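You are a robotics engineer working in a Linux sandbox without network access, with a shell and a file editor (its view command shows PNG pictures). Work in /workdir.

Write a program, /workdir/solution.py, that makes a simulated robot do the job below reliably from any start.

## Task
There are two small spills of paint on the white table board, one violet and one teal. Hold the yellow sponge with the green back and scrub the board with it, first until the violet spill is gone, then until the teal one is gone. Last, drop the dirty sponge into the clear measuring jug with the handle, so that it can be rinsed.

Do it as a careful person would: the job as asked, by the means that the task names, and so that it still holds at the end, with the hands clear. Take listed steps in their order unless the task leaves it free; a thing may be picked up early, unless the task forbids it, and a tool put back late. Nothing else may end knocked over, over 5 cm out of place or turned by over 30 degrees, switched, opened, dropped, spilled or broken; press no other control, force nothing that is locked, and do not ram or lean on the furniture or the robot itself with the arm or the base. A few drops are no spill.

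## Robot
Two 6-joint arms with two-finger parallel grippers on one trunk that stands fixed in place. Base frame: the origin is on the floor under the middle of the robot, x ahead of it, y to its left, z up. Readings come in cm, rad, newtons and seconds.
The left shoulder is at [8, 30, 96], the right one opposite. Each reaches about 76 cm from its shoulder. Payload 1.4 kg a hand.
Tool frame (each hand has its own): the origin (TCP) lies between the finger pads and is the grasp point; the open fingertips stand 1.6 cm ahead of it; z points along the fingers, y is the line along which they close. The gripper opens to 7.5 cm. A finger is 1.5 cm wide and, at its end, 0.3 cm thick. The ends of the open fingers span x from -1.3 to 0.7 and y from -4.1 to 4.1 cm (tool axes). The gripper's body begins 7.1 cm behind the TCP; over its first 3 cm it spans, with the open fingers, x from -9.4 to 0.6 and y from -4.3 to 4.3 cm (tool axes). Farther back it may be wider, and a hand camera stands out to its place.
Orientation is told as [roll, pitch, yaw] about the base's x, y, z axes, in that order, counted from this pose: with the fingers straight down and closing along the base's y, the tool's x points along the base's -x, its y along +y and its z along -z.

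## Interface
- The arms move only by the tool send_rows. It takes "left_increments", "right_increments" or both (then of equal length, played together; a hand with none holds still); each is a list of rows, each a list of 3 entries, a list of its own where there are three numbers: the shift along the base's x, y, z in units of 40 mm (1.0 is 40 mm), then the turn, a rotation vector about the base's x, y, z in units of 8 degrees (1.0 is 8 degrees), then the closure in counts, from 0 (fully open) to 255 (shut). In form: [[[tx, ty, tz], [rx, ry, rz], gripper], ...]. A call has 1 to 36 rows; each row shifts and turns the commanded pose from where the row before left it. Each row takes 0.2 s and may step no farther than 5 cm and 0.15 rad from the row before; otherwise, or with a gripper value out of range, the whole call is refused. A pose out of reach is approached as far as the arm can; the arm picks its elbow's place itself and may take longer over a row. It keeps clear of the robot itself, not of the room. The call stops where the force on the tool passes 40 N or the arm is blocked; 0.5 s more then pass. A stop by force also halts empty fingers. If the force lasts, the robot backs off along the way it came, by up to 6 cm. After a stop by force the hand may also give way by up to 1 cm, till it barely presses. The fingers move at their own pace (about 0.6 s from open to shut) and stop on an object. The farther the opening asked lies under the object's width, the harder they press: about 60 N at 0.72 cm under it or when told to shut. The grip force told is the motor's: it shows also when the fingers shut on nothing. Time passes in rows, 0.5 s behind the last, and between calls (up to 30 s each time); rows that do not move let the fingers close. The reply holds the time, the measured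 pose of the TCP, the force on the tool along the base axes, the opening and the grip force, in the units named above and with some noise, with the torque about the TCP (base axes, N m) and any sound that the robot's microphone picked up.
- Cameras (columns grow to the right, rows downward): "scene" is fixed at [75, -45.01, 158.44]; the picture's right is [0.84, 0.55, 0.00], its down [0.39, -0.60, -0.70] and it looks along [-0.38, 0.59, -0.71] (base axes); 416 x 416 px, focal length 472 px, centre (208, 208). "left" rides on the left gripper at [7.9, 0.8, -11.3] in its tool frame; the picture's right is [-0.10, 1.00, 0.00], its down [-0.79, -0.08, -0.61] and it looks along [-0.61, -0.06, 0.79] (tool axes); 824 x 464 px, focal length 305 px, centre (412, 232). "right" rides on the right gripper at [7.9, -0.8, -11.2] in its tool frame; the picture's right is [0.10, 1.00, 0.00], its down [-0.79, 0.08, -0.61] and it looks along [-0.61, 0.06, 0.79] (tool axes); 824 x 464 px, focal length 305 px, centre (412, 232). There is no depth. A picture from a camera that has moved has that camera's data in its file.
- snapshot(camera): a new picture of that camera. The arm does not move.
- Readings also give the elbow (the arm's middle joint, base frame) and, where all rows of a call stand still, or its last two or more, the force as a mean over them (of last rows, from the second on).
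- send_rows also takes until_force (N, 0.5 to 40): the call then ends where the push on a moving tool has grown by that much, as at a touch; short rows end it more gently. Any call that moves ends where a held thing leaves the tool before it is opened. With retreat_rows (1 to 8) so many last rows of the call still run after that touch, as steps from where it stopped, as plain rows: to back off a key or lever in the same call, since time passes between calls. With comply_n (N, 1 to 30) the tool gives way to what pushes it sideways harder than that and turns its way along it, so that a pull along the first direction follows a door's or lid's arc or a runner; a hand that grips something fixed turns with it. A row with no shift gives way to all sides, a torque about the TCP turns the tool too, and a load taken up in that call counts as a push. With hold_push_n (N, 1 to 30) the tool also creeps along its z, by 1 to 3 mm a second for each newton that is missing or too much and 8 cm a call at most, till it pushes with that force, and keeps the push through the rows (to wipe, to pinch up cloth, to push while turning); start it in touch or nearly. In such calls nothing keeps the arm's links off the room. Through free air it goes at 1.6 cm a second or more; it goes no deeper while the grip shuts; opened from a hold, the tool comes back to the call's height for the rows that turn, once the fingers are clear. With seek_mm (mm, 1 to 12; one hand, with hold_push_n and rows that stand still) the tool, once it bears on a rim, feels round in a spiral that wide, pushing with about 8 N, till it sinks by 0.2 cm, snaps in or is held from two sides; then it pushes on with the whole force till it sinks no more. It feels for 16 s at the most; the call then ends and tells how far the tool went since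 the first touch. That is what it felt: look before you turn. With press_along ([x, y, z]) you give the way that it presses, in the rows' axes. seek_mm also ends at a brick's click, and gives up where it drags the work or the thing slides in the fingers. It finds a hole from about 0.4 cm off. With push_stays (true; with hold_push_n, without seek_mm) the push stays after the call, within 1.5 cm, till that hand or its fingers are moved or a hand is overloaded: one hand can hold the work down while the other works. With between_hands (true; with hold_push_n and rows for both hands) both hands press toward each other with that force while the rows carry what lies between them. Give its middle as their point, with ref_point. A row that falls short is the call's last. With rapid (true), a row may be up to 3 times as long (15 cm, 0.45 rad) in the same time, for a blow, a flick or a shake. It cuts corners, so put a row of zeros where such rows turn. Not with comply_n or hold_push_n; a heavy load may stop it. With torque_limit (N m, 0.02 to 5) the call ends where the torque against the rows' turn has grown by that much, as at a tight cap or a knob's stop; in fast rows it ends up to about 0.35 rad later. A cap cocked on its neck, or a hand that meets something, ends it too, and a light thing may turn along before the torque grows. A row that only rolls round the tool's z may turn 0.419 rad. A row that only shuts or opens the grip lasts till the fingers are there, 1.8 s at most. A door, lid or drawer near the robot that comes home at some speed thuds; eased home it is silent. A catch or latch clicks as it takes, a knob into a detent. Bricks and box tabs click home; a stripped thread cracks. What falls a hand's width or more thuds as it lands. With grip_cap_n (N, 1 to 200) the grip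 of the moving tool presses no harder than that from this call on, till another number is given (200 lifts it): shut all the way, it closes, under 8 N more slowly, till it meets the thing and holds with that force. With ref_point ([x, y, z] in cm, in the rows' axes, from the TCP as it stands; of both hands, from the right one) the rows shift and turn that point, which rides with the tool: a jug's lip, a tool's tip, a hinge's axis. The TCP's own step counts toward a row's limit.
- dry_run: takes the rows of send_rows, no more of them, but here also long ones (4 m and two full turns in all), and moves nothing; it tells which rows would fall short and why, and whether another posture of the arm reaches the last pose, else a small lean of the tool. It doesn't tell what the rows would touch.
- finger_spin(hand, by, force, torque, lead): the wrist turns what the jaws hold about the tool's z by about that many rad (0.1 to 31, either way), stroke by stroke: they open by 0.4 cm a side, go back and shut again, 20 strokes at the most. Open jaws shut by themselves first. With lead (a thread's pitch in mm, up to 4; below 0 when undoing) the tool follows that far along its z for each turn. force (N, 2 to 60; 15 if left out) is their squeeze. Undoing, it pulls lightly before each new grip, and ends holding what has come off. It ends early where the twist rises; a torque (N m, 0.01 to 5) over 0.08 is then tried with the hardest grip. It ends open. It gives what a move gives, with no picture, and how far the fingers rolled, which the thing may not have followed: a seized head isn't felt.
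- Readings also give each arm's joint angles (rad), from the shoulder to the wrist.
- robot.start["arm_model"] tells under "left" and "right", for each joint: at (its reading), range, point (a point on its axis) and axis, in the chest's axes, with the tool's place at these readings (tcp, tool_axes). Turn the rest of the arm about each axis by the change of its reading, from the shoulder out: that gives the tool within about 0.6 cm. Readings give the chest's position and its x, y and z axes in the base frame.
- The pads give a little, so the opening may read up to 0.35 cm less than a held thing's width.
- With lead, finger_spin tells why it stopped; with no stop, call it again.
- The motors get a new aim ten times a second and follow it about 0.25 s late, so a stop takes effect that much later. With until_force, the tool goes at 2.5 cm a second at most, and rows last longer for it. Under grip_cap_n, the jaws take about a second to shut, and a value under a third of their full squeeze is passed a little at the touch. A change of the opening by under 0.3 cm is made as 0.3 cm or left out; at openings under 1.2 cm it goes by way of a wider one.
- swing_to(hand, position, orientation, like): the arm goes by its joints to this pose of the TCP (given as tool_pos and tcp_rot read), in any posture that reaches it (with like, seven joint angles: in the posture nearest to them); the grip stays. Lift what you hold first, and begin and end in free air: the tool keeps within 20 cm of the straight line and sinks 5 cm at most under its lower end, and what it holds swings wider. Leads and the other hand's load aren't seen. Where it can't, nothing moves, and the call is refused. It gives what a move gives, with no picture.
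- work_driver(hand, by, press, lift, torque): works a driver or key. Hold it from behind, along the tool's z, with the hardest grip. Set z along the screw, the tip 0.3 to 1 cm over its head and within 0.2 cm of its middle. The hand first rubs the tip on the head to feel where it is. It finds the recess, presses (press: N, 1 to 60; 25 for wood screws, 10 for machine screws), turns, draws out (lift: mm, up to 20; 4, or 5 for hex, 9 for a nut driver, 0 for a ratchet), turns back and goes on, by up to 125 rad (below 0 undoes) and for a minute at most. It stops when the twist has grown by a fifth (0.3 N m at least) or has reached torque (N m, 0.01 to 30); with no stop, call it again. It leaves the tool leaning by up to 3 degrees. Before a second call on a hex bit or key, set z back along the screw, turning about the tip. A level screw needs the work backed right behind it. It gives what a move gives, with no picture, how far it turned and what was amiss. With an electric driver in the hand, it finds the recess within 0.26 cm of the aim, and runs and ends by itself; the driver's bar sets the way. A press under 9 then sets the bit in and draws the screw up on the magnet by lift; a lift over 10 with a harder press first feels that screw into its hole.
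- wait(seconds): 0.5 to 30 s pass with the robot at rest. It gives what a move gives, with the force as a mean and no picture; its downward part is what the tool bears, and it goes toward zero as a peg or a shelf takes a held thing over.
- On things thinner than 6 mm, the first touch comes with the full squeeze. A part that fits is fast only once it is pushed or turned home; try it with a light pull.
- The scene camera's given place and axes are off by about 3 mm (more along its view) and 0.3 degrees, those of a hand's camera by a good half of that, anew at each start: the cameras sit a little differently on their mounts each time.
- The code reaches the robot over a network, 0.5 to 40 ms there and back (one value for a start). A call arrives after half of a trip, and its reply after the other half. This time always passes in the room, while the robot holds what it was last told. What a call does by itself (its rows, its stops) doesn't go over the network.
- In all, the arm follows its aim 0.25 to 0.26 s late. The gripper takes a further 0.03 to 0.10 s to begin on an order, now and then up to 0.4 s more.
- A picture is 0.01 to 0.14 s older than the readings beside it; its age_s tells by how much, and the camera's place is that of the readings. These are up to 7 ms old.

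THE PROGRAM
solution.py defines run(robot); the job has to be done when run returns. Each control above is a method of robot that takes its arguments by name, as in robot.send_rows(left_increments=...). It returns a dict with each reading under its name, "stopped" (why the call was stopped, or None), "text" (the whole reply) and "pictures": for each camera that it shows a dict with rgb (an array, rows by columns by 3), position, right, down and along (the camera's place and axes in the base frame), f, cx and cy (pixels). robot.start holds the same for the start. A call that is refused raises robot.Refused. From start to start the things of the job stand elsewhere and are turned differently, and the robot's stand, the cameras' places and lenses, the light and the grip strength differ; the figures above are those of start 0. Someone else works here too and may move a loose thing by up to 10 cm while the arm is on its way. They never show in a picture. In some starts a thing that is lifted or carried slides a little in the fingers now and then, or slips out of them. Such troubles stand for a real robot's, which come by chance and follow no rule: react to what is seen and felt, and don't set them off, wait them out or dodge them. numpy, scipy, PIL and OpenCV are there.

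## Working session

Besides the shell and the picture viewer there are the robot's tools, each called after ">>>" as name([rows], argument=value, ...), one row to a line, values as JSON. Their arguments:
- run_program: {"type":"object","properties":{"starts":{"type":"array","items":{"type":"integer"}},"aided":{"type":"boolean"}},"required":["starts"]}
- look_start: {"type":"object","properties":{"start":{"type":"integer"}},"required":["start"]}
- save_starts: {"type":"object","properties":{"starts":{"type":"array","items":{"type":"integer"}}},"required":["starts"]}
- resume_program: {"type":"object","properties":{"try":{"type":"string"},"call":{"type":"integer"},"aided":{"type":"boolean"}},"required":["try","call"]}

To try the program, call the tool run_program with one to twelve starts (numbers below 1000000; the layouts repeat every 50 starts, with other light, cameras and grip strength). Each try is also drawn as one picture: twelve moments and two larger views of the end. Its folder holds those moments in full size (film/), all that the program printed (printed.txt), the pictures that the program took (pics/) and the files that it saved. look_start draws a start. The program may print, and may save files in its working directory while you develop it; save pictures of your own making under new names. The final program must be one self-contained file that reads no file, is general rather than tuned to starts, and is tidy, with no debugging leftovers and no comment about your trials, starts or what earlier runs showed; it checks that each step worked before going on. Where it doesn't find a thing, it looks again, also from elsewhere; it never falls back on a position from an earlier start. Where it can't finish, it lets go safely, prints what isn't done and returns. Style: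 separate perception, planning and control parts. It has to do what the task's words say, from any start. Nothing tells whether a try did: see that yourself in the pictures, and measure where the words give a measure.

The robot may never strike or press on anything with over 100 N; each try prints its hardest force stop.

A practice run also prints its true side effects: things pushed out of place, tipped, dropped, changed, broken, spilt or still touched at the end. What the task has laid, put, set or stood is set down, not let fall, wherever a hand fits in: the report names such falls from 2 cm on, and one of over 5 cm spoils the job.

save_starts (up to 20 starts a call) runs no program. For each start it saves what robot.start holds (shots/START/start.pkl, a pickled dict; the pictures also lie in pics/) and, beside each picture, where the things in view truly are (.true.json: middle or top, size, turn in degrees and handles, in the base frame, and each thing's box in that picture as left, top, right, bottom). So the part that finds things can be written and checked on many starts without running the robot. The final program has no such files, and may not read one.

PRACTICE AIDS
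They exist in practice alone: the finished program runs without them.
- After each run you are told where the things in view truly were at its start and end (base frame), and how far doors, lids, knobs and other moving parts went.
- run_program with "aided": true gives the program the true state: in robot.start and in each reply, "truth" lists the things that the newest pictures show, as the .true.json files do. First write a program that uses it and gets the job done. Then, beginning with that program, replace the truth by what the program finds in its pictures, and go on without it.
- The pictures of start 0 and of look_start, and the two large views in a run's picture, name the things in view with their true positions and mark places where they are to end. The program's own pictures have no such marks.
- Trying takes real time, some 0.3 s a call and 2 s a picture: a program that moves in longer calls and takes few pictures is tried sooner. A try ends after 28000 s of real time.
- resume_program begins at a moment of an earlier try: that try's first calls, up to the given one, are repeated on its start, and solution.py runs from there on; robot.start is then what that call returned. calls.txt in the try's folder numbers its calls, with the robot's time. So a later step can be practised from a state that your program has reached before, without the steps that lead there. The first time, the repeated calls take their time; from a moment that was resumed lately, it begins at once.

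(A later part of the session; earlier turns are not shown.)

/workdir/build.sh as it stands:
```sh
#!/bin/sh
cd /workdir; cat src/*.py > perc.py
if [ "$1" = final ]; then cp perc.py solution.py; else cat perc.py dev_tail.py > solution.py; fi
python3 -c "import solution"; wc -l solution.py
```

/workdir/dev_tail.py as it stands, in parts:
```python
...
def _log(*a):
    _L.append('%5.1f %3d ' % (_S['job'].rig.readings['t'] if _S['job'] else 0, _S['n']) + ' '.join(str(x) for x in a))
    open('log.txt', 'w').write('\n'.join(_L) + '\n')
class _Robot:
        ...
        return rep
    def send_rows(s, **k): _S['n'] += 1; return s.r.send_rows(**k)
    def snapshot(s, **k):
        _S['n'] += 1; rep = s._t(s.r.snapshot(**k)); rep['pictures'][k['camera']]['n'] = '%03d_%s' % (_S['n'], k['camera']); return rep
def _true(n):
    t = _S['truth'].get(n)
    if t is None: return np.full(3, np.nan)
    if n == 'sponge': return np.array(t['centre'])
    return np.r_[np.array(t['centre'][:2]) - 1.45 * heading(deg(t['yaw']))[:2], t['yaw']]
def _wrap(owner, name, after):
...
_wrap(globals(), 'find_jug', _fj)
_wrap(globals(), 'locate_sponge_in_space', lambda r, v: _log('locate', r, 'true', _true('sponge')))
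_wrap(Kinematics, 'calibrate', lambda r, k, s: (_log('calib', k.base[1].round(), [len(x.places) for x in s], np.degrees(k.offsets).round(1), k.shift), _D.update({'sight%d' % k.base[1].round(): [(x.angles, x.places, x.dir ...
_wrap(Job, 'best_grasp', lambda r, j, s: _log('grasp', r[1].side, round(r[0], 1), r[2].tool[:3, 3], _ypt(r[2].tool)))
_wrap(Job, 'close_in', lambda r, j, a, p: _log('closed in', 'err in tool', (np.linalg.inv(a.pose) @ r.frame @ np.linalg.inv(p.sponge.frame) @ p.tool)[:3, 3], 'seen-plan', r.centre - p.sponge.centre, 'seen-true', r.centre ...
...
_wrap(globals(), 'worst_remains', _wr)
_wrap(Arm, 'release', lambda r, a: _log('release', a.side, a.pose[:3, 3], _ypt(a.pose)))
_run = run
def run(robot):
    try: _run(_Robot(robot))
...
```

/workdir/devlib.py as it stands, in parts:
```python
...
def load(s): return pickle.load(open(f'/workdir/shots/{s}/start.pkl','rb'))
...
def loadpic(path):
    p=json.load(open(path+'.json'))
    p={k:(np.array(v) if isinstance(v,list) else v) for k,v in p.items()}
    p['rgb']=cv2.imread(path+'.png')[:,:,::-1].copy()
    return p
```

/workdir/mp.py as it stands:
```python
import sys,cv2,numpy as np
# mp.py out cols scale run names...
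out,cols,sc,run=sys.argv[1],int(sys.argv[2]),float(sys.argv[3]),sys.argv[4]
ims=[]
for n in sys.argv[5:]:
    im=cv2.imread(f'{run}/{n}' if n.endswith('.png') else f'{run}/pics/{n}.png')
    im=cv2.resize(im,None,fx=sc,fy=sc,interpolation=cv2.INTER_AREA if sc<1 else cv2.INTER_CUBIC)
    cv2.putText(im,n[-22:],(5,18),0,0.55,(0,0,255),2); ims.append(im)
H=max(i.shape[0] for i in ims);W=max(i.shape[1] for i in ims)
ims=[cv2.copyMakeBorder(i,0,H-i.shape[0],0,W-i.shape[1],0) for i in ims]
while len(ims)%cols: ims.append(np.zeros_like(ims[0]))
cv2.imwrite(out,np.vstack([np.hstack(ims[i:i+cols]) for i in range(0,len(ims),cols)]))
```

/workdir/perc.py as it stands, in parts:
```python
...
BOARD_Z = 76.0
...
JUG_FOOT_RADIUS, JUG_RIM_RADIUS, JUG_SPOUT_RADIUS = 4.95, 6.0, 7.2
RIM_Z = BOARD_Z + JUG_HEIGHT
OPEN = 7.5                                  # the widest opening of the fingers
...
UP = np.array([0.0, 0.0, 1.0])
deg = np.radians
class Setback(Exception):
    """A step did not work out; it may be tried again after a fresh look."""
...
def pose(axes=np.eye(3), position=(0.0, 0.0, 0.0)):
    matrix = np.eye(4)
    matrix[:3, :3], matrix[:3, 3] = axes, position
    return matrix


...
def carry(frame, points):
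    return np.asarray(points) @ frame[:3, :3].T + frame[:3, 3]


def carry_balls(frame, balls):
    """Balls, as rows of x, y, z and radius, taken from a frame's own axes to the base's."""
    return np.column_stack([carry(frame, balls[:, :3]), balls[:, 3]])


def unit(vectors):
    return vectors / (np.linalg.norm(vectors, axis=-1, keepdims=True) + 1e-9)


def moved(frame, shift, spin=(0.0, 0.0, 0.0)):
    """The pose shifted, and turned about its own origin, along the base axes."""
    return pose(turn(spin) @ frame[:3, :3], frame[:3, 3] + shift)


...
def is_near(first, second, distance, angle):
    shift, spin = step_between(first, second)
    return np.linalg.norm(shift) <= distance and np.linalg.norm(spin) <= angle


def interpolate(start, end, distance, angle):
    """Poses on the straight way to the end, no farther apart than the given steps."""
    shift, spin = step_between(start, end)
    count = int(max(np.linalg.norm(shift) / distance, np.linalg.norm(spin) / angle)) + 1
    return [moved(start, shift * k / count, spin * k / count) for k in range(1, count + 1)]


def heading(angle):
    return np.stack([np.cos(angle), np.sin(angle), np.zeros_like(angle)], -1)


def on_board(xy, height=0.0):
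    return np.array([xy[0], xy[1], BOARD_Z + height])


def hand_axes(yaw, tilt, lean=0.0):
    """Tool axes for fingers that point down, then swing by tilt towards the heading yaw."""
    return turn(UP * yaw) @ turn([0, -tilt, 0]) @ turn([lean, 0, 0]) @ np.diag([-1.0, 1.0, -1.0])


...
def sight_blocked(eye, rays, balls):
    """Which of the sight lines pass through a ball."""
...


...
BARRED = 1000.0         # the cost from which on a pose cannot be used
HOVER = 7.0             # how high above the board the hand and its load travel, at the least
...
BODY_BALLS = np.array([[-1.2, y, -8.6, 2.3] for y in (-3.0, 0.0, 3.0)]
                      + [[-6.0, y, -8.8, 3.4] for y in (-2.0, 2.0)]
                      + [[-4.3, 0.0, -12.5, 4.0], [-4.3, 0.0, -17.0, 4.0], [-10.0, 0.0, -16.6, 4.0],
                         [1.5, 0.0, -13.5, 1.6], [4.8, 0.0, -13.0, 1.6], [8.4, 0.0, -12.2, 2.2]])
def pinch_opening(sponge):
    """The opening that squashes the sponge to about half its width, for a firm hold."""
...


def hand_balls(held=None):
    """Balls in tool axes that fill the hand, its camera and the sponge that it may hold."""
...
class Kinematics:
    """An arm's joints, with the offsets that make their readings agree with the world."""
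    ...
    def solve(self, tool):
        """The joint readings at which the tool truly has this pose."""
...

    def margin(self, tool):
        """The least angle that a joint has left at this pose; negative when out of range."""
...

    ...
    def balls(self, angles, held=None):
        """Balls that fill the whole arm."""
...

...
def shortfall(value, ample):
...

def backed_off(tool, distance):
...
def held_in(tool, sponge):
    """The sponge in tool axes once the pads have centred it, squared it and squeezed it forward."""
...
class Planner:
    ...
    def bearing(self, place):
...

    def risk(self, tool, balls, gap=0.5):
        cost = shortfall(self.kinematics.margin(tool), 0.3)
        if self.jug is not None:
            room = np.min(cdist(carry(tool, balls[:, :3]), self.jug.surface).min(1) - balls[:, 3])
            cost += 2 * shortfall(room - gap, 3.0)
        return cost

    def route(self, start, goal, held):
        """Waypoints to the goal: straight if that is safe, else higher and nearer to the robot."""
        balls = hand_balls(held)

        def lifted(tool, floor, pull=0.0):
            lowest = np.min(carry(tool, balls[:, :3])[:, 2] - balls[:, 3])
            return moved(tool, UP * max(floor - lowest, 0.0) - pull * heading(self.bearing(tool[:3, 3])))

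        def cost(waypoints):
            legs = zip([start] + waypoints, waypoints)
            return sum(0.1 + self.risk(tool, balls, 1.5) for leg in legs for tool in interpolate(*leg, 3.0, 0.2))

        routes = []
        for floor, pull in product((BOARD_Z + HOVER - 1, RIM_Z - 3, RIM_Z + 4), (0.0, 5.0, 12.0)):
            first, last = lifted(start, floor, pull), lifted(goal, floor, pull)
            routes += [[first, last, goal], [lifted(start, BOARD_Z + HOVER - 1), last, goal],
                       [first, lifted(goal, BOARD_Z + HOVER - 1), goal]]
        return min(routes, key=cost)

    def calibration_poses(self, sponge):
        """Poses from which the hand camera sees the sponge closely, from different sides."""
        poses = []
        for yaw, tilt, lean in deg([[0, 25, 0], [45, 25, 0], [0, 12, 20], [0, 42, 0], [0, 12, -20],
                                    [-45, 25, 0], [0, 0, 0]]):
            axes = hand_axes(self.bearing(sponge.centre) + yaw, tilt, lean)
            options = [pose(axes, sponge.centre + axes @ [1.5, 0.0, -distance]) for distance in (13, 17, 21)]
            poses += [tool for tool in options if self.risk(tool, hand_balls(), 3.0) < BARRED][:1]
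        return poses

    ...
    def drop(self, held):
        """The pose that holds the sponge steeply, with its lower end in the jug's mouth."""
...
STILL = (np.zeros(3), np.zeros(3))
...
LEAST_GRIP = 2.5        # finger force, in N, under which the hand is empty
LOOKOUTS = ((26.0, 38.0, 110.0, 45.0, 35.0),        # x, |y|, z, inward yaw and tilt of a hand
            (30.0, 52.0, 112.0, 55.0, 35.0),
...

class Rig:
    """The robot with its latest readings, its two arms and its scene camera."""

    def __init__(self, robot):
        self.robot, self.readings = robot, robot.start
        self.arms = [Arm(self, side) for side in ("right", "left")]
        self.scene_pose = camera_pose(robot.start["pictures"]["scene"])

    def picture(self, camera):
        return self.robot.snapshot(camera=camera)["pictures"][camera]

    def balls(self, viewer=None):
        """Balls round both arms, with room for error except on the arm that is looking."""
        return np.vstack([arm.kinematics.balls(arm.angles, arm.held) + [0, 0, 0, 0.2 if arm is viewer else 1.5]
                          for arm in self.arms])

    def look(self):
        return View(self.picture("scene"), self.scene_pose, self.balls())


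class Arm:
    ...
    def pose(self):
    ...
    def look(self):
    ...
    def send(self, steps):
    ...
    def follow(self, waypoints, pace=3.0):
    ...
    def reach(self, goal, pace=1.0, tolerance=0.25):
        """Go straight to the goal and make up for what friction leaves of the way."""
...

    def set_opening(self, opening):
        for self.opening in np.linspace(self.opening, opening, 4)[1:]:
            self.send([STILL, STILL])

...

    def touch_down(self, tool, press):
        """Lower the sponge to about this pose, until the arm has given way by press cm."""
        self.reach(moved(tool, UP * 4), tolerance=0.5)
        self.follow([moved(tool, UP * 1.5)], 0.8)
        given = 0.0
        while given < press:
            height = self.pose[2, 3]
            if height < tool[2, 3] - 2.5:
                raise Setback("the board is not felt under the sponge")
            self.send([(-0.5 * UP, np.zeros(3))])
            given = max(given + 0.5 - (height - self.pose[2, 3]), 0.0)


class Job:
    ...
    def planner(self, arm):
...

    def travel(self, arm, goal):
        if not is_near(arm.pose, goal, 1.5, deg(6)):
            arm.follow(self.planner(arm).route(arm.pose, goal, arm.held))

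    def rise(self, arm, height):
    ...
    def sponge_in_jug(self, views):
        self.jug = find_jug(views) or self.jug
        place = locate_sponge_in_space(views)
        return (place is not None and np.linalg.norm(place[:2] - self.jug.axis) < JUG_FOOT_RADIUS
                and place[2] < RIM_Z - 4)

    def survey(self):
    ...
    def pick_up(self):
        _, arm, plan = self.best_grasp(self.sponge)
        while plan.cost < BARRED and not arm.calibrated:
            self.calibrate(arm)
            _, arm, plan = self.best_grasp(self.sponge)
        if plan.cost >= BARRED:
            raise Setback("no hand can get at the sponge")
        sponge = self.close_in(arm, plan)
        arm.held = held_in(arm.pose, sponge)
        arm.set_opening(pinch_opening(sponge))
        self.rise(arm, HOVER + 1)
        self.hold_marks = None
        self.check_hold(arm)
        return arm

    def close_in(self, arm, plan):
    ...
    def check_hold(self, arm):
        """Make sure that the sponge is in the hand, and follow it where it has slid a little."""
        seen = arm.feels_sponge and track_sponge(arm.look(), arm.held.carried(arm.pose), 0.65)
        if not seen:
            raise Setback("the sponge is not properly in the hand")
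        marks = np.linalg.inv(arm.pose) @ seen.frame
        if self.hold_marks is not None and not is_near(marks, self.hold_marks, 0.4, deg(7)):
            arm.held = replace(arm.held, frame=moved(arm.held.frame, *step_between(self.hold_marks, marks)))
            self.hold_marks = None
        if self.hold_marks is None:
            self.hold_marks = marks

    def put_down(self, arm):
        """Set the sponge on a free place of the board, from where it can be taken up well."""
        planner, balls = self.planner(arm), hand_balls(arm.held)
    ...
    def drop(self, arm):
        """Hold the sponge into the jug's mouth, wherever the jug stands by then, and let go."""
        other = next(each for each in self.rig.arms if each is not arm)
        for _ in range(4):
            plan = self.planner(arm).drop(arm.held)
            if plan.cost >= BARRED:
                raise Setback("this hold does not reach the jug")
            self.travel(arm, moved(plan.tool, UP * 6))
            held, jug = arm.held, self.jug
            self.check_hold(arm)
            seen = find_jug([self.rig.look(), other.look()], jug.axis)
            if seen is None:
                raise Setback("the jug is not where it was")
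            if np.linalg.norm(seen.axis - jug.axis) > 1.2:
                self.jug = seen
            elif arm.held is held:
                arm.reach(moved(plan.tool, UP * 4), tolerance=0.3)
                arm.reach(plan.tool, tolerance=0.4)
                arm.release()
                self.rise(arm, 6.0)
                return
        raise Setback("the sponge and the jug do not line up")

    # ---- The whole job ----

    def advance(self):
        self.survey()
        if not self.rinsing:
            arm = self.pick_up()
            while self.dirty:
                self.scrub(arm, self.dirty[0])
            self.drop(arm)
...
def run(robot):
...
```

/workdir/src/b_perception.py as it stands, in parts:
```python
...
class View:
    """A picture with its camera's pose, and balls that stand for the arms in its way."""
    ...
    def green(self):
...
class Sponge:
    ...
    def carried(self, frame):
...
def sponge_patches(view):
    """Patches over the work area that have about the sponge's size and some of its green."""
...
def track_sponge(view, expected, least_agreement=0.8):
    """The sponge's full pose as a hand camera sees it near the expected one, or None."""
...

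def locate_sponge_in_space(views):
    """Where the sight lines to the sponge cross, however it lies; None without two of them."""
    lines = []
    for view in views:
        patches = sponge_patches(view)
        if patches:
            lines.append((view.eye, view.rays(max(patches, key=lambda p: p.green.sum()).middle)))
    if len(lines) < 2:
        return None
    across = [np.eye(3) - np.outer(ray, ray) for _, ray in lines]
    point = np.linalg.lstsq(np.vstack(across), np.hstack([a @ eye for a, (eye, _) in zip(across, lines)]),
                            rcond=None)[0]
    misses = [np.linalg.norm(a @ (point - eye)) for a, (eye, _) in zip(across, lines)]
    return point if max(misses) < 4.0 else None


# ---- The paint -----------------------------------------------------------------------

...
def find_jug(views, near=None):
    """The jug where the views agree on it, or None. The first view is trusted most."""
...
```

View /workdir/runs/005_start0/film.png

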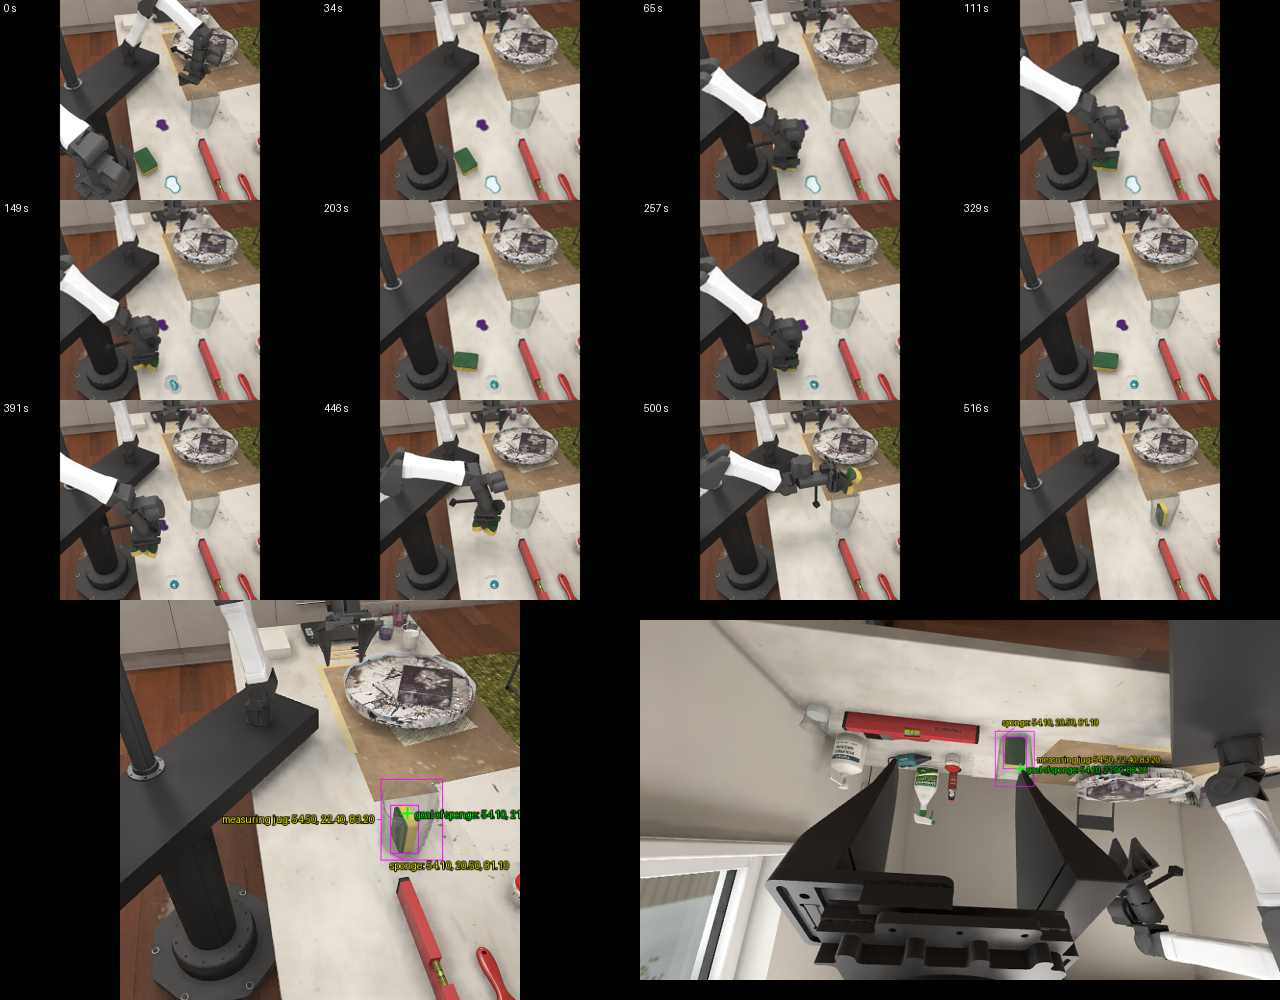

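```bash
cd /workdir && cat > lg.sh <<'E'
#!/bin/sh
# lg.sh run [grep -v pattern]
sed 's/np.float64//g; s/array//g; s/[(]\+\[/[/g; s/\][)]\+/]/g; s/  \+/ /g; s/, /,/g' runs/$1/log.txt | grep -Ev "${2:-^$}" | cut -c1-${3:-200}
E
chmod +x lg.sh; ./lg.sh 005_start0 'grasp|calib' | tail -32; sed -n '36,42p;113,130p' runs/005_start0/calls.txt | cut -c1-220
```

```text
320.4 276 release right [ 45.47 -10.15 78.71] [27. 21. -0.]
325.1 280 release left [ 28.28 36.66 106.78] [-38. 30. -4.]
329.3 285 jug [54.05,21.22],[ 48,292],12) true [54.12 21. 75. ] [('283_scene',0.78,[54.2,21.1],('284_right',0.59,[54.2,20.7],('285_left',0.7,[53.5,21.6]]
329.3 285 survey rinsing False sponge [ 45.63,-10.25,77.6 ],[0.,0.,1.] true [ 45.5 -10.6 77.6] {'violet': [40.43,9.65],(3.7),True),'teal': [ 58.8,-11.6],(3.7),True)}
340.8 295 closed in err in tool [ 0.05 -0.08 0. ] seen-plan [-0.25 -0.05 0.12] seen-true [-0.12 0.3 0.12]
356.0 307 down [ 0.42 0.26 -0.23] F [-0.5,-2.0,4.4] [27. 27. -0.]
359.7 310 release right [ 45.44 -10.18 78.82] [27. 27. -0.]
364.4 314 release left [ 28.32 36.69 106.77] [-38. 30. -4.]
368.5 319 jug [54.25,21.26],[ 60,272],5) true [54.12 21. 75. ] [('317_scene',0.78,[54.2,21.3],('318_right',0.57,[54.5,21.8],('319_left',0.72,[53.5,21.7]]
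368.5 319 survey rinsing False sponge [ 45.76,-10.15,77.6 ],[0.,0.,1.] true [ 45.6 -10.5 77.6] {'violet': [40.43,9.65],(3.7),True),'teal': [ 58.8,-11.6],(3.7),True)}
382.6 332 closed in err in tool [ 0.02 -0.05 0.02] seen-plan [-0.24 -0.05 0.25] seen-true [-0.07 0.3 0.26]
388.9 337 hold 3.31 9.2 held [0.3 0. 1.37] seen [0.24 0.1 1.79] pitch 17 ag 0.88 337_right est-true [0.1 0.52 0.16] tcp [ 45.4 -10.24 85.55] [27. 17. 0.]
391.1 340 hold 3.31 9.5 held [0.3 0. 1.37] seen [0.25 0.1 1.81] pitch 17 ag 0.88 340_right est-true [0.08 0.46 0.02] tcp [44.91 -9.83 88.3 ] [27. 21. 0.]
393.5 344 hold 3.31 9.0 held [0.3 0. 1.37] seen [0.25 0.1 1.8 ] pitch 17 ag 0.88 344_right est-true [0.04 0.37 0.15] tcp [40.2 9.51 86.04] [49. 21. -0.]
401.7 353 down [ 0.21 0.3 -0.31] F [-2.2,-0.8,7.0] [49. 20. -0.]
401.7 353 spiral [4.5 4.5 4.5 4.5 4.5 4.5 4.5 4.5 4.5 4.5 4.5 4.5] 0.0
442.4 362 hold 3.31 8.9 held [0.3 0. 1.37] seen [0.25 0.1 1.84] pitch 19 ag 0.87 362_right est-true [0.19 0.39 0.07] tcp [44.91 -9.99 87.85] [27. 20. -0.]
442.4 364 remains violet None ['341_right','342_scene','363_right','364_scene']
445.5 367 hold 3.31 8.9 held [0.3 0. 1.37] seen [0.27 0.12 1.91] pitch 20 ag 0.87 367_right est-true [0. 0.64 0.04] tcp [45.52 3.5 87.83] [15. 20. -0.]
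448.0 371 hold 3.31 9.4 held [0.3 0. 1.37] seen [0.28 0.16 1.82] pitch 20 ag 0.87 371_right est-true [0.31 0.62 0.07] tcp [ 58.7 -11.63 86.25] [19. 21. -0.]
455.5 379 down [ 0.22 0.04 -0.45] F [-4.6,-1.9,4.8] [19. 20. 0.]
455.5 379 spiral [3. 3. 3.75 4.5 4.5 4.5 4.5 4.5 4.5 4.5 4.5 4.5 ] 0.4
495.3 387 hold 3.31 8.7 held [0.3 0. 1.37] seen [0.23 0.12 1.93] pitch 20 ag 0.87 387_right est-true [0.03 0.6 0.27] tcp [45.34 3.56 87.86] [16. 20. -1.]
495.3 389 remains teal None ['368_right','369_scene','388_right','389_scene']
499.6 391 hold 3.31 8.5 held [ 0.45 -0.06 1.7 ] seen [0.39 0.04 2.12] pitch 24 ag 0.85 391_right est-true [ 0.62 0.83 -0.12] tcp [ 54. 20.42 101.18] [-107. 88. 154.]
499.6 393 jug [54.11,21.37],[ 48,292],10) true [54.12 21. 75. ] [('392_scene',0.78,[54.2,21.4],('393_left',0.67,[53.5,21.6]]
499.6 394 hold 3.31 8.5 held [ 0.45 -0.06 1.7 ] seen [0.37 0.13 2.01] pitch 23 ag 0.85 394_right est-true [ 0.62 0.83 -0.12] tcp [ 54. 20.42 101.18] [-107. 88. 154.]
499.6 396 jug [54.2 ,21.28],[ 48,292],12) true [54.12 21. 75. ] [('395_scene',0.79,[54.2,21.3],('396_left',0.68,[53.5,21.6]]
508.2 402 release right [53.63 20.75 93.62] [108. 90. -61.]
515.8 408 jug [54.16,21.19],[ 80,280],6) true [54.12 21. 75. ] [('406_scene',0.78,[54.2,21.2],('407_right',0.77,[54.5,21.6],('408_left',0.73,[53.4,21.6]]
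515.8 408 locate [54.3 23.44 80.55] true [54.1 20.5 81.1]
515.8 408 survey rinsing True sponge None true [54.1 20.5 81.1] {'violet': [40.43,9.65],(3.7),True),'teal': [ 58.8,-11.6],(3.7),True)}
36 47.4 s send_rows
37 47.4 s snapshot
38 48.8 s send_rows
39 49.6 s send_rows
40 54.6 s send_rows
41 55.9 s send_rows
42 57.1 s send_rows
113 133.7 s send_rows
114 133.7 s snapshot
115 135.7 s send_rows
116 136.8 s send_rows
117 137.7 s send_rows
118 141.4 s send_rows
119 142.7 s send_rows
120 143.6 s send_rows
121 144.5 s send_rows
122 146.1 s send_rows
123 146.8 s send_rows
124 147.5 s send_rows
125 148.2 s send_rows
126 149.0 s send_rows
127 149.7 s send_rows
128 150.4 s send_rows
129 152.4 s send_rows
130 154.1 s send_rows
```

```bash
cd /workdir && python3 mp.py tmp/m.png 3 0.62 runs/005_start0 341_right 363_right 364_scene 368_right 388_right 389_scene 006_right 007_left 408_left; python3 - <<'E'
import perc as P
from devlib import *
np.set_printoptions(precision=2,suppress=True,linewidth=150)
K=P.Kinematics(load(0),'left')
for x,y,z,yaw,tilt in P.LOOKOUTS+((30,38,108,40,35),(32,40,108,40,35),(34,42,106,40,35),(32,40,110,30,35)):
    T=P.pose(P.hand_axes(-P.deg(yaw),P.deg(tilt)),(x,y,z)); print((x,y,z,yaw,tilt),K.solve(T),round(K.margin(T),2),(T@K.camera)[:3,3])
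E
```

```text
(26.0, 38.0, 110.0, 45.0, 35.0) [-0.66 -0.19  1.53  1.72  0.97 -1.41] -0.18 [ 17.42  47.78 114.64]
(30.0, 52.0, 112.0, 55.0, 35.0) [-0.92  0.67  0.31  2.37  0.99 -1.94] -0.83 [ 23.25  63.12 116.64]
(34.0, 24.0, 112.0, 20.0, 25.0) [ 0.2  -0.04  1.29  1.45  1.51 -0.14] 0.08 [ 23.03  28.89 118.83]
(30, 38, 108, 40, 35) [-0.55 -0.16  1.6   1.49  1.   -1.18] 0.05 [ 20.6   46.99 112.64]
(32, 40, 108, 40, 35) [-0.57 -0.06  1.5   1.49  0.99 -1.21] 0.04 [ 22.6   48.99 112.64]
(34, 42, 106, 40, 35) [-0.59  0.02  1.51  1.42  0.99 -1.23] 0.12 [ 24.6   50.99 110.64]
(32, 40, 110, 30, 35) [-0.56 -0.1   1.46  1.46  1.04 -0.99] 0.08 [ 21.18  47.22 114.64][ WARN:0@0.009] global loadsave.cpp:275 findDecoder imread_('runs/005_start0/pics/341_right.png'): can't open/read file: check file path/integrity
Traceback (most recent call last):
  File "/workdir/mp.py", line 7, in <module>
    im=cv2.resize(im,None,fx=sc,fy=sc,interpolation=cv2.INTER_AREA if sc<1 else cv2.INTER_CUBIC)
cv2.error: OpenCV(4.12.0) /io/opencv/modules/imgproc/src/resize.cpp:4208: error: (-215:Assertion failed) !ssize.empty() in function 'resize'
```

View /workdir/tmp/m.png

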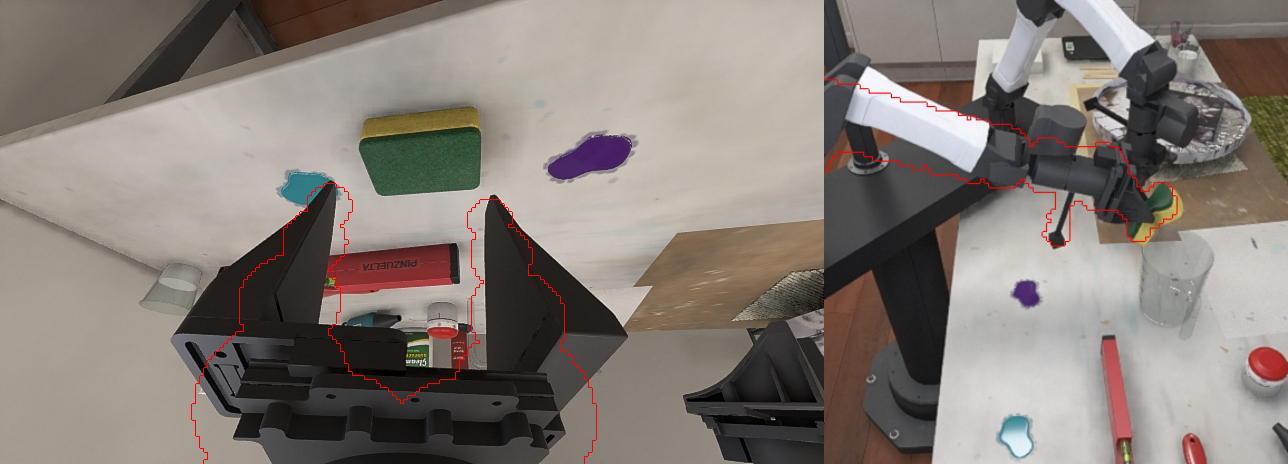

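```bash
cd /workdir && ls runs/005_start0/pics | grep png | tr '\n' ' '; ls runs/005_start0; du -sh runs/005_start0; df -h . | tail -1
```

```text
000_left.png 000_right.png 000_scene.png 006_scene.png 007_right.png 008_left.png 011_right.png 013_right.png 016_right.png 018_right.png 020_right.png 023_right.png 025_right.png 029_scene.png 030_right.png 031_left.png 034_right.png 036_right.png 039_right.png 042_right.png 044_right.png 069_scene.png 070_right.png 071_left.png 074_right.png 076_right.png 080_right.png 086_right.png 089_right.png 115_scene.png 116_right.png 117_left.png 119_right.png 122_right.png 124_right.png 128_right.png 134_right.png 161_scene.png 162_right.png 163_left.png 166_right.png 168_right.png 171_right.png 173_right.png 175_right.png 200_scene.png 201_right.png 202_left.png 204_right.png 206_right.png 208_right.png 212_right.png 214_right.png 238_scene.png 239_right.png 240_left.png 243_right.png 246_right.png 248_right.png 250_right.png 255_right.png 279_scene.png 280_right.png 281_left.png 283_right.png 285_right.png 287_right.png 292_right.png 296_right.png 318_scene.png 319_right.png 320_left.png 322_right.png 324_right.png 326_right.png 328_right.png 330_right.png 354_scene.png 355_right.png 356_left.png 358_right.png 360_right.png 362_right.png 366_right.png 369_right.png 375_right.png 378_right.png 379_right.png 380_scene.png 382_right.png 402_right.png 403_right.png 404_scene.png 407_right.png 408_right.png 409_scene.png 411_right.png 428_right.png 429_right.png 430_scene.png 432_right.png 433_scene.png 434_left.png 435_right.png 436_scene.png 437_left.png 447_scene.png 448_right.png 449_left.png calls.txt
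dev.pkl
film
film.png
log.txt
pics
printed.txt
solution.py
51M	runs/005_start0
/dev/vda        252G  1.7G   80G   3% /
```

```bash
cd /workdir && cat > tmp/park.py <<'E'
import sys; sys.path.insert(0,'/workdir')
import perc as P
from devlib import *
from itertools import product
np.set_printoptions(precision=2,suppress=True,linewidth=150)
cams=np.array([load(s)['pictures']['scene']['position'] for s in range(20)]+[[28,45,150],[28,-45,150],[20,-40,165],[45,-55,160],[45,55,160]])
G=np.array([[x,y,76] for x in range(34,70,3) for y in range(-28,14,3) if 30<x+y<60]+[[x,y,z] for x in range(44,72,4) for y in range(8,30,4) for z in(76,90)])
Ks=[P.Kinematics(load(0),s) for s in('left','right')]; R=[]
for x,y,z,yaw,tilt in product((22,26,30,34,38),(36,42,48,54),(98,102,106,110),(20,35,50,65),(25,35,45,55)):
    o=[]
    for K,sg in zip(Ks,(1,-1)):
        T=P.pose(P.hand_axes(-sg*P.deg(yaw),P.deg(tilt)),(x,sg*y,z)); m=K.margin(T)
        if m<.2: break
        B=K.balls(K.solve(T)); C=T@K.camera; L=P.carry(np.linalg.inv(C),G)
        vis=np.mean(np.all(np.abs(L[:,:2])<L[:,2:]*[1.25,.7],1)&~P.sight_blocked(C[:3,3],P.unit(G-C[:3,3]),B+[0,0,0,.2]))
        occ=max(np.mean(P.sight_blocked(c,P.unit(G-c),B+[0,0,0,2.5])) for c in cams)
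        o+=[vis,occ]
    else: R.append([x,y,z,yaw,tilt,m,*o,*(C[:3,3]*[1,-1,1])])
R=np.array(R); sc=R[:,6]+R[:,8]-8*(R[:,7]+R[:,9])+(R[:,12]-110)/40
print(R[np.argsort(-sc)[:14]])
E
python3 tmp/park.py
cat >> devlib.py <<'E'
import glob,os
def picfiles(run): return [f[:-4] for f in sorted(glob.glob(f'/workdir/runs/{run}/pics/*.png'),key=lambda f:int(os.path.basename(f).split('_')[0])) if not os.path.basename(f).startswith('000')]
def pic(run,n): return loadpic(picfiles(run)[int(str(n).split('_')[0])])
E
cat > mq.py <<'E'
# mq.py cols scale run:k run:k ...   (k = index of snapshot; run may be left out after the first)
import sys
from devlib import *
cols,sc=int(sys.argv[1]),float(sys.argv[2]); ims=[]
for a in sys.argv[3:]:
    if ':' in a: run,a=a.split(':')
    im=cv2.imread(picfiles(run)[int(a)]+'.png'); im=cv2.resize(im,None,fx=sc,fy=sc,interpolation=cv2.INTER_AREA if sc<1 else cv2.INTER_CUBIC)
    cv2.putText(im,run[9:]+':'+a,(5,18),0,0.55,(0,0,255),2); ims.append(im)
H=max(i.shape[0] for i in ims); ims=[cv2.copyMakeBorder(i,0,H-i.shape[0],0,2,0) for i in ims]
rows=[np.hstack(ims[i:i+cols]) for i in range(0,len(ims),cols)]; W=max(r.shape[1] for r in rows)
cv2.imwrite('tmp/m.png',np.vstack([cv2.copyMakeBorder(r,0,2,0,W-r.shape[1],0) for r in rows]))
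E
python3 mq.py 3 0.68 005_start0:-20 -16 -15 -13 -10 -9 -2 -1 -3
```

```text
[[ 34.    48.   106.    20.    35.     0.25   0.95   0.     1.     0.    22.16  53.15 110.75]
 [ 26.    42.   106.    20.    45.     0.22   1.     0.     1.     0.    13.57  47.36 108.44]
 [ 30.    48.   106.    20.    45.     0.27   0.99   0.     1.     0.    17.57  53.36 108.44]
 [ 38.    48.   106.    20.    35.     0.29   0.96   0.     0.97   0.    26.16  53.15 110.75]
 [ 26.    36.   106.    20.    45.     0.34   0.97   0.     1.     0.    13.57  41.36 108.44]
 [ 30.    42.   106.    20.    45.     0.37   0.97   0.     1.     0.    17.57  47.36 108.44]
 [ 30.    42.   110.    20.    45.     0.22   0.9    0.     0.97   0.    17.57  47.36 112.44]
 [ 34.    48.   106.    20.    45.     0.37   0.96   0.     0.97   0.    21.57  53.36 108.44]
 [ 34.    54.   106.    20.    45.     0.24   0.97   0.     0.95   0.    21.57  59.36 108.44]
 [ 34.    42.   106.    35.    45.     0.25   0.98   0.01   0.98   0.    23.39  50.39 108.44]
 [ 34.    48.   110.    20.    45.     0.21   0.87   0.     0.94   0.    21.57  53.36 112.44]
 [ 26.    36.   106.    20.    35.     0.26   0.98   0.01   0.97   0.    14.16  41.15 110.75]
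 [ 26.    36.   102.    20.    45.     0.47   1.     0.     0.99   0.    13.57  41.36 104.44]
 [ 38.    48.   102.    35.    45.     0.33   0.99   0.     0.99   0.    27.39  56.39 104.44]]
```

View /workdir/tmp/m.png

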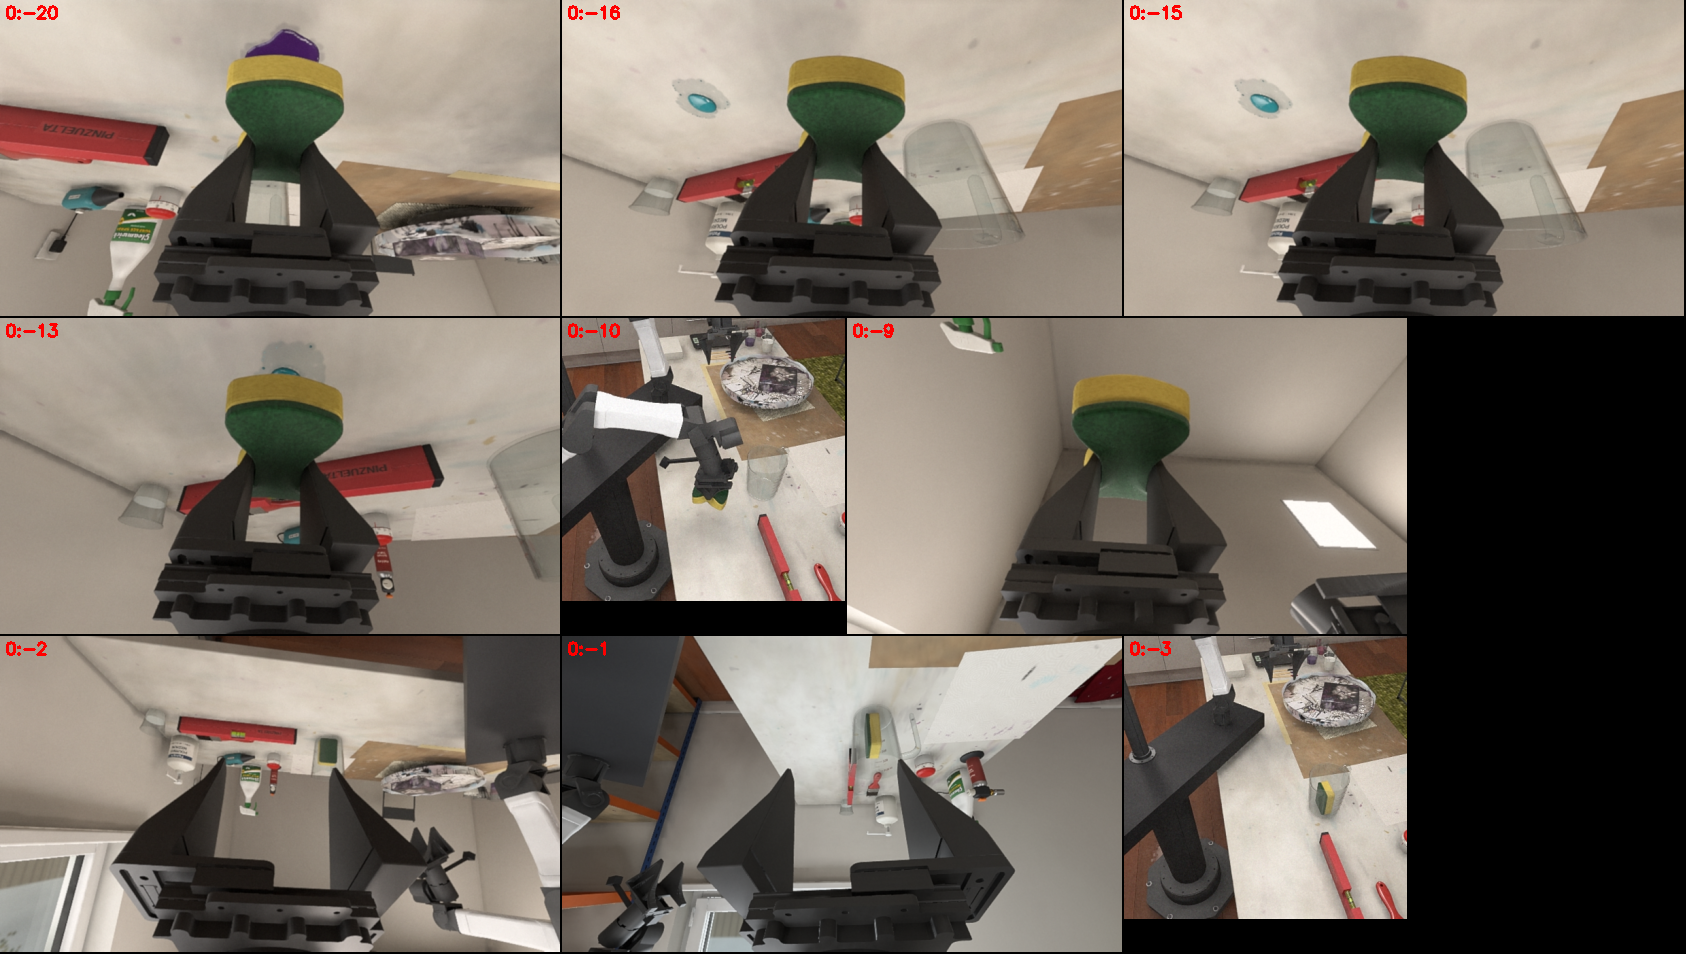

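```bash
cd /workdir && python3 - <<'E'
def sub(path,pairs):
    s=open(path).read()
    for a,b in pairs:
        assert s.count(a)==1,(path,a,s.count(a)); s=s.replace(a,b)
    open(path,'w').write(s)
def between(path,a,b,new):
    s=open(path).read(); i=s.index(a); j=s.index(b,i); open(path,'w').write(s[:i]+new+s[j:])
D='src/d_control.py'; C='src/c_planning.py'; B='src/b_perception.py'
between(D,'LOOKOUTS = ','class Rig','''LOOKOUTS = ((30.0, 42.0, 106.0, 20.0, 45.0),        # x, |y|, z, inward yaw and tilt of a hand
            (34.0, 54.0, 106.0, 20.0, 45.0),
            (38.0, 26.0, 110.0, 15.0, 35.0))


''')
between(D,'    def set_opening','    def touch_down','''    def pinch(self, held):
        """Squeeze the sponge. As it gives way, the robot may report it as lost, so that is felt later."""
        self.held, self.opening = held, pinch_opening(held)
        for _ in range(2):
            with suppress(Setback):
                self.send([STILL] * 3)

    def release(self):
        self.held = None
        if self.opening < OPEN:
            self.opening = OPEN
            self.send([STILL] * 5)

''')
sub(D,[('''        arm.held = held_in(arm.pose, sponge)
        arm.set_opening(pinch_opening(sponge))
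''','''        arm.pinch(held_in(arm.pose, sponge))
'''),
('''    def travel(self, arm, goal):
        if not is_near(arm.pose, goal, 1.5, deg(6)):
            arm.follow(self.planner(arm).route(arm.pose, goal, arm.held))
''','''    def travel(self, arm, goal, over_jug=False):
        if not is_near(arm.pose, goal, 1.5, deg(6)):
            arm.follow(self.planner(arm).route(arm.pose, goal, arm.held, over_jug))
'''),
('''        seen = arm.feels_sponge and track_sponge(arm.look(), arm.held.carried(arm.pose), 0.65)
''','''        view = arm.look()
        seen = arm.feels_sponge and track_sponge(view, arm.held.carried(arm.pose), 0.65)
'''),
('''            self.hold_marks = marks

''','''            self.hold_marks = marks
        return view

'''),
('''        self.check_hold(arm)
        return arm, tool, [arm.look(), self.rig.look()]
''','''        views = [self.check_hold(arm), self.rig.look()]
        self.follow_jug(arm, views[1])
        return arm, tool, views
'''),
('''        place = locate_sponge_in_space(views)
        return (place is not None and np.linalg.norm(place[:2] - self.jug.axis) < JUG_FOOT_RADIUS
                and place[2] < RIM_Z - 4)
''','''        return is_sponge_in_jug(views, self.jug)

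    def follow_jug(self, arm, scene):
        """Look for the jug past the working arm, note it if it was moved, and tell if it was seen."""
        idle = next(other for other in self.rig.arms if other is not arm)
        seen = find_jug([scene, idle.look()], self.jug.axis)
        if seen and np.linalg.norm(seen.axis - self.jug.axis) > 1.2:
            self.jug = seen
        return seen is not None
''')])
between(D,'        other = next(each','    # ---- The whole job','''        for _ in range(6):
            held, jug, plan = arm.held, self.jug, self.planner(arm).drop(arm.held)
            if plan.cost >= BARRED:
                raise Setback("this hold does not reach the jug")
            high = backed_off(moved(plan.tool, UP * 10), 4)
            self.travel(arm, high, over_jug=True)
            for tool in (high, moved(plan.tool, UP * 4), plan.tool):
                arm.reach(tool, tolerance=1.5 if tool is high else 0.35)
                if tool is not plan.tool:
                    self.check_hold(arm)
                if not self.follow_jug(arm, self.rig.look()):
                    raise Setback("the jug is not where it was")
                if arm.held is not held or self.jug is not jug:
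                    break
            else:
                arm.release()
                arm.follow([moved(plan.tool, UP * 4), high], 1.5)
                return
        raise Setback("the sponge and the jug do not line up")

''')
between(B,'def locate_sponge_in_space','# ---- The paint','')
s=open(B).read(); open(B,'w').write(s+'''def is_sponge_in_jug(views, jug):
    """Whether the sight lines to the sponge, from two views or more, all meet low in the jug."""
    inside, misses = on_board(jug.axis, 4.5), []
    for view in views:
        rays = [view.rays(patch.middle) for patch in sponge_patches(view)]
        if rays:
            misses.append(np.linalg.norm(np.cross(rays, inside - view.eye), axis=1).min())
    return np.sum(np.less(misses, 3.5)) >= 2 and not any(4.5 < miss < 14 for miss in misses)


''')
between(C,'    def risk(self','    def calibration_poses','''    def risk(self, tool, balls, gap=0.5):
        """The cost of a pose by how near it comes to the joints' limits, the board and the jug."""
        balls = carry_balls(tool, balls)
        body = balls[:len(BODY_BALLS)]
        cost = shortfall(self.kinematics.margin(tool), 0.3)
        cost += shortfall(np.min(body[:, 2] - body[:, 3]) - BOARD_Z - 2.0, 2.0)
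        if self.jug is not None:
            room = np.min(cdist(balls[:, :3], self.jug.surface).min(1) - balls[:, 3])
            cost += 2 * shortfall(room - gap, 3.0)
        return cost

    def route(self, start, goal, held, over_jug):
        """Waypoints to the goal: straight if that is safe, else higher and nearer to the robot."""
        balls, low, high = hand_balls(held), BOARD_Z + HOVER - 1, RIM_Z + 3

        def lifted(tool, floor, pull=0.0):
            lowest = np.min(carry(tool, balls[:, :3])[:, 2] - balls[:, 3])
            return moved(tool, UP * max(floor - lowest, 0.0) - pull * heading(self.bearing(tool[:3, 3])))

        def cost(waypoints):
            legs = zip([start] + waypoints, waypoints)
            return sum(0.1 + self.risk(tool, balls, 1.5) for leg in legs for tool in interpolate(*leg, 3.0, 0.2))

        routes = []
        for floor, pull in product([high] if over_jug else [low, RIM_Z - 3, high], (0.0, 5.0, 12.0)):
            first, last = lifted(start, floor, pull), lifted(goal, floor, pull)
            routes += [[first, last, goal], [first, lifted(goal, low), goal]]
            if not over_jug:
                routes.append([lifted(start, low), last, goal])
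        return min(routes, key=cost)

''')
T='dev_tail.py'
sub(T,[("rep['pictures'][k['camera']]['n'] = '%03d_%s' % (_S['n'], k['camera'])","_S['k'] = _S.get('k', -1) + 1; rep['pictures'][k['camera']]['n'] = '%d_%s' % (_S['k'], k['camera'])"),
("_wrap(globals(), 'locate_sponge_in_space', lambda r, v: _log('locate', r, 'true', _true('sponge')))","_wrap(globals(), 'is_sponge_in_jug', lambda r, vs, j: _log('injug', r, [(v.n, [round(float(np.linalg.norm(np.cross(v.rays(p.middle), on_board(j.axis, 4.5) - v.eye))), 1) for p in sponge_patches(v)]) for v in vs], 'true', _true('sponge')))"),
("def send_rows(s, **k): _S['n'] += 1; return s.r.send_rows(**k)","def send_rows(s, **k):\n        _S['n'] += 1; rep = s.r.send_rows(**k)\n        if rep['stopped']: _log('STOP', rep['stopped'][:90])\n        return rep"),
("_wrap(Arm, 'release', lambda r, a: _log(","_wrap(Arm, 'release', lambda r, a: a.pose[2, 3] < 100 and _log("),
("_wrap(Job, 'best_grasp', lambda r, j, s: _log(","_wrap(Job, 'best_grasp', lambda r, j, s: s is j.sponge and _log("),
("_run = run\n","for _n in ('advance', 'rub', 'drop', 'pick_up', 'calibrate'): _wrap(Job, _n, lambda *a: None)\n_run = run\n")])
E
./build.sh; python3 - <<'E'
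import perc as P
from devlib import *
K=P.Kinematics(load(0),'left')
for x,y,z,yaw,tilt in P.LOOKOUTS: print(K.margin(P.pose(P.hand_axes(-P.deg(yaw),P.deg(tilt)),(x,y,z))))
V=pickle.load(open('runs/005_start0/dev.pkl','rb'))['views'][-3:]
for k,(n,f,b) in zip((-3,-2,-1),V):
    v=P.View(pic('005_start0',k),f,b); print(n,[(p.mask.sum(),p.green.sum(),p.middle.round(),np.linalg.norm(np.cross(v.rays(p.middle),[54.16,21.19,80.5]-v.eye)).round(1)) for p in P.sponge_patches(v)])
E
```

```text
1345 solution.py
0.37437572458396673
0.23898063563165906
0.402958365836358
406_scene [(np.int64(436), np.int64(16), array([300., 234.]), np.float64(1.7))]
407_right [(np.int64(425), np.int64(384), array([487., 173.]), np.float64(1.4))]
408_left []
```

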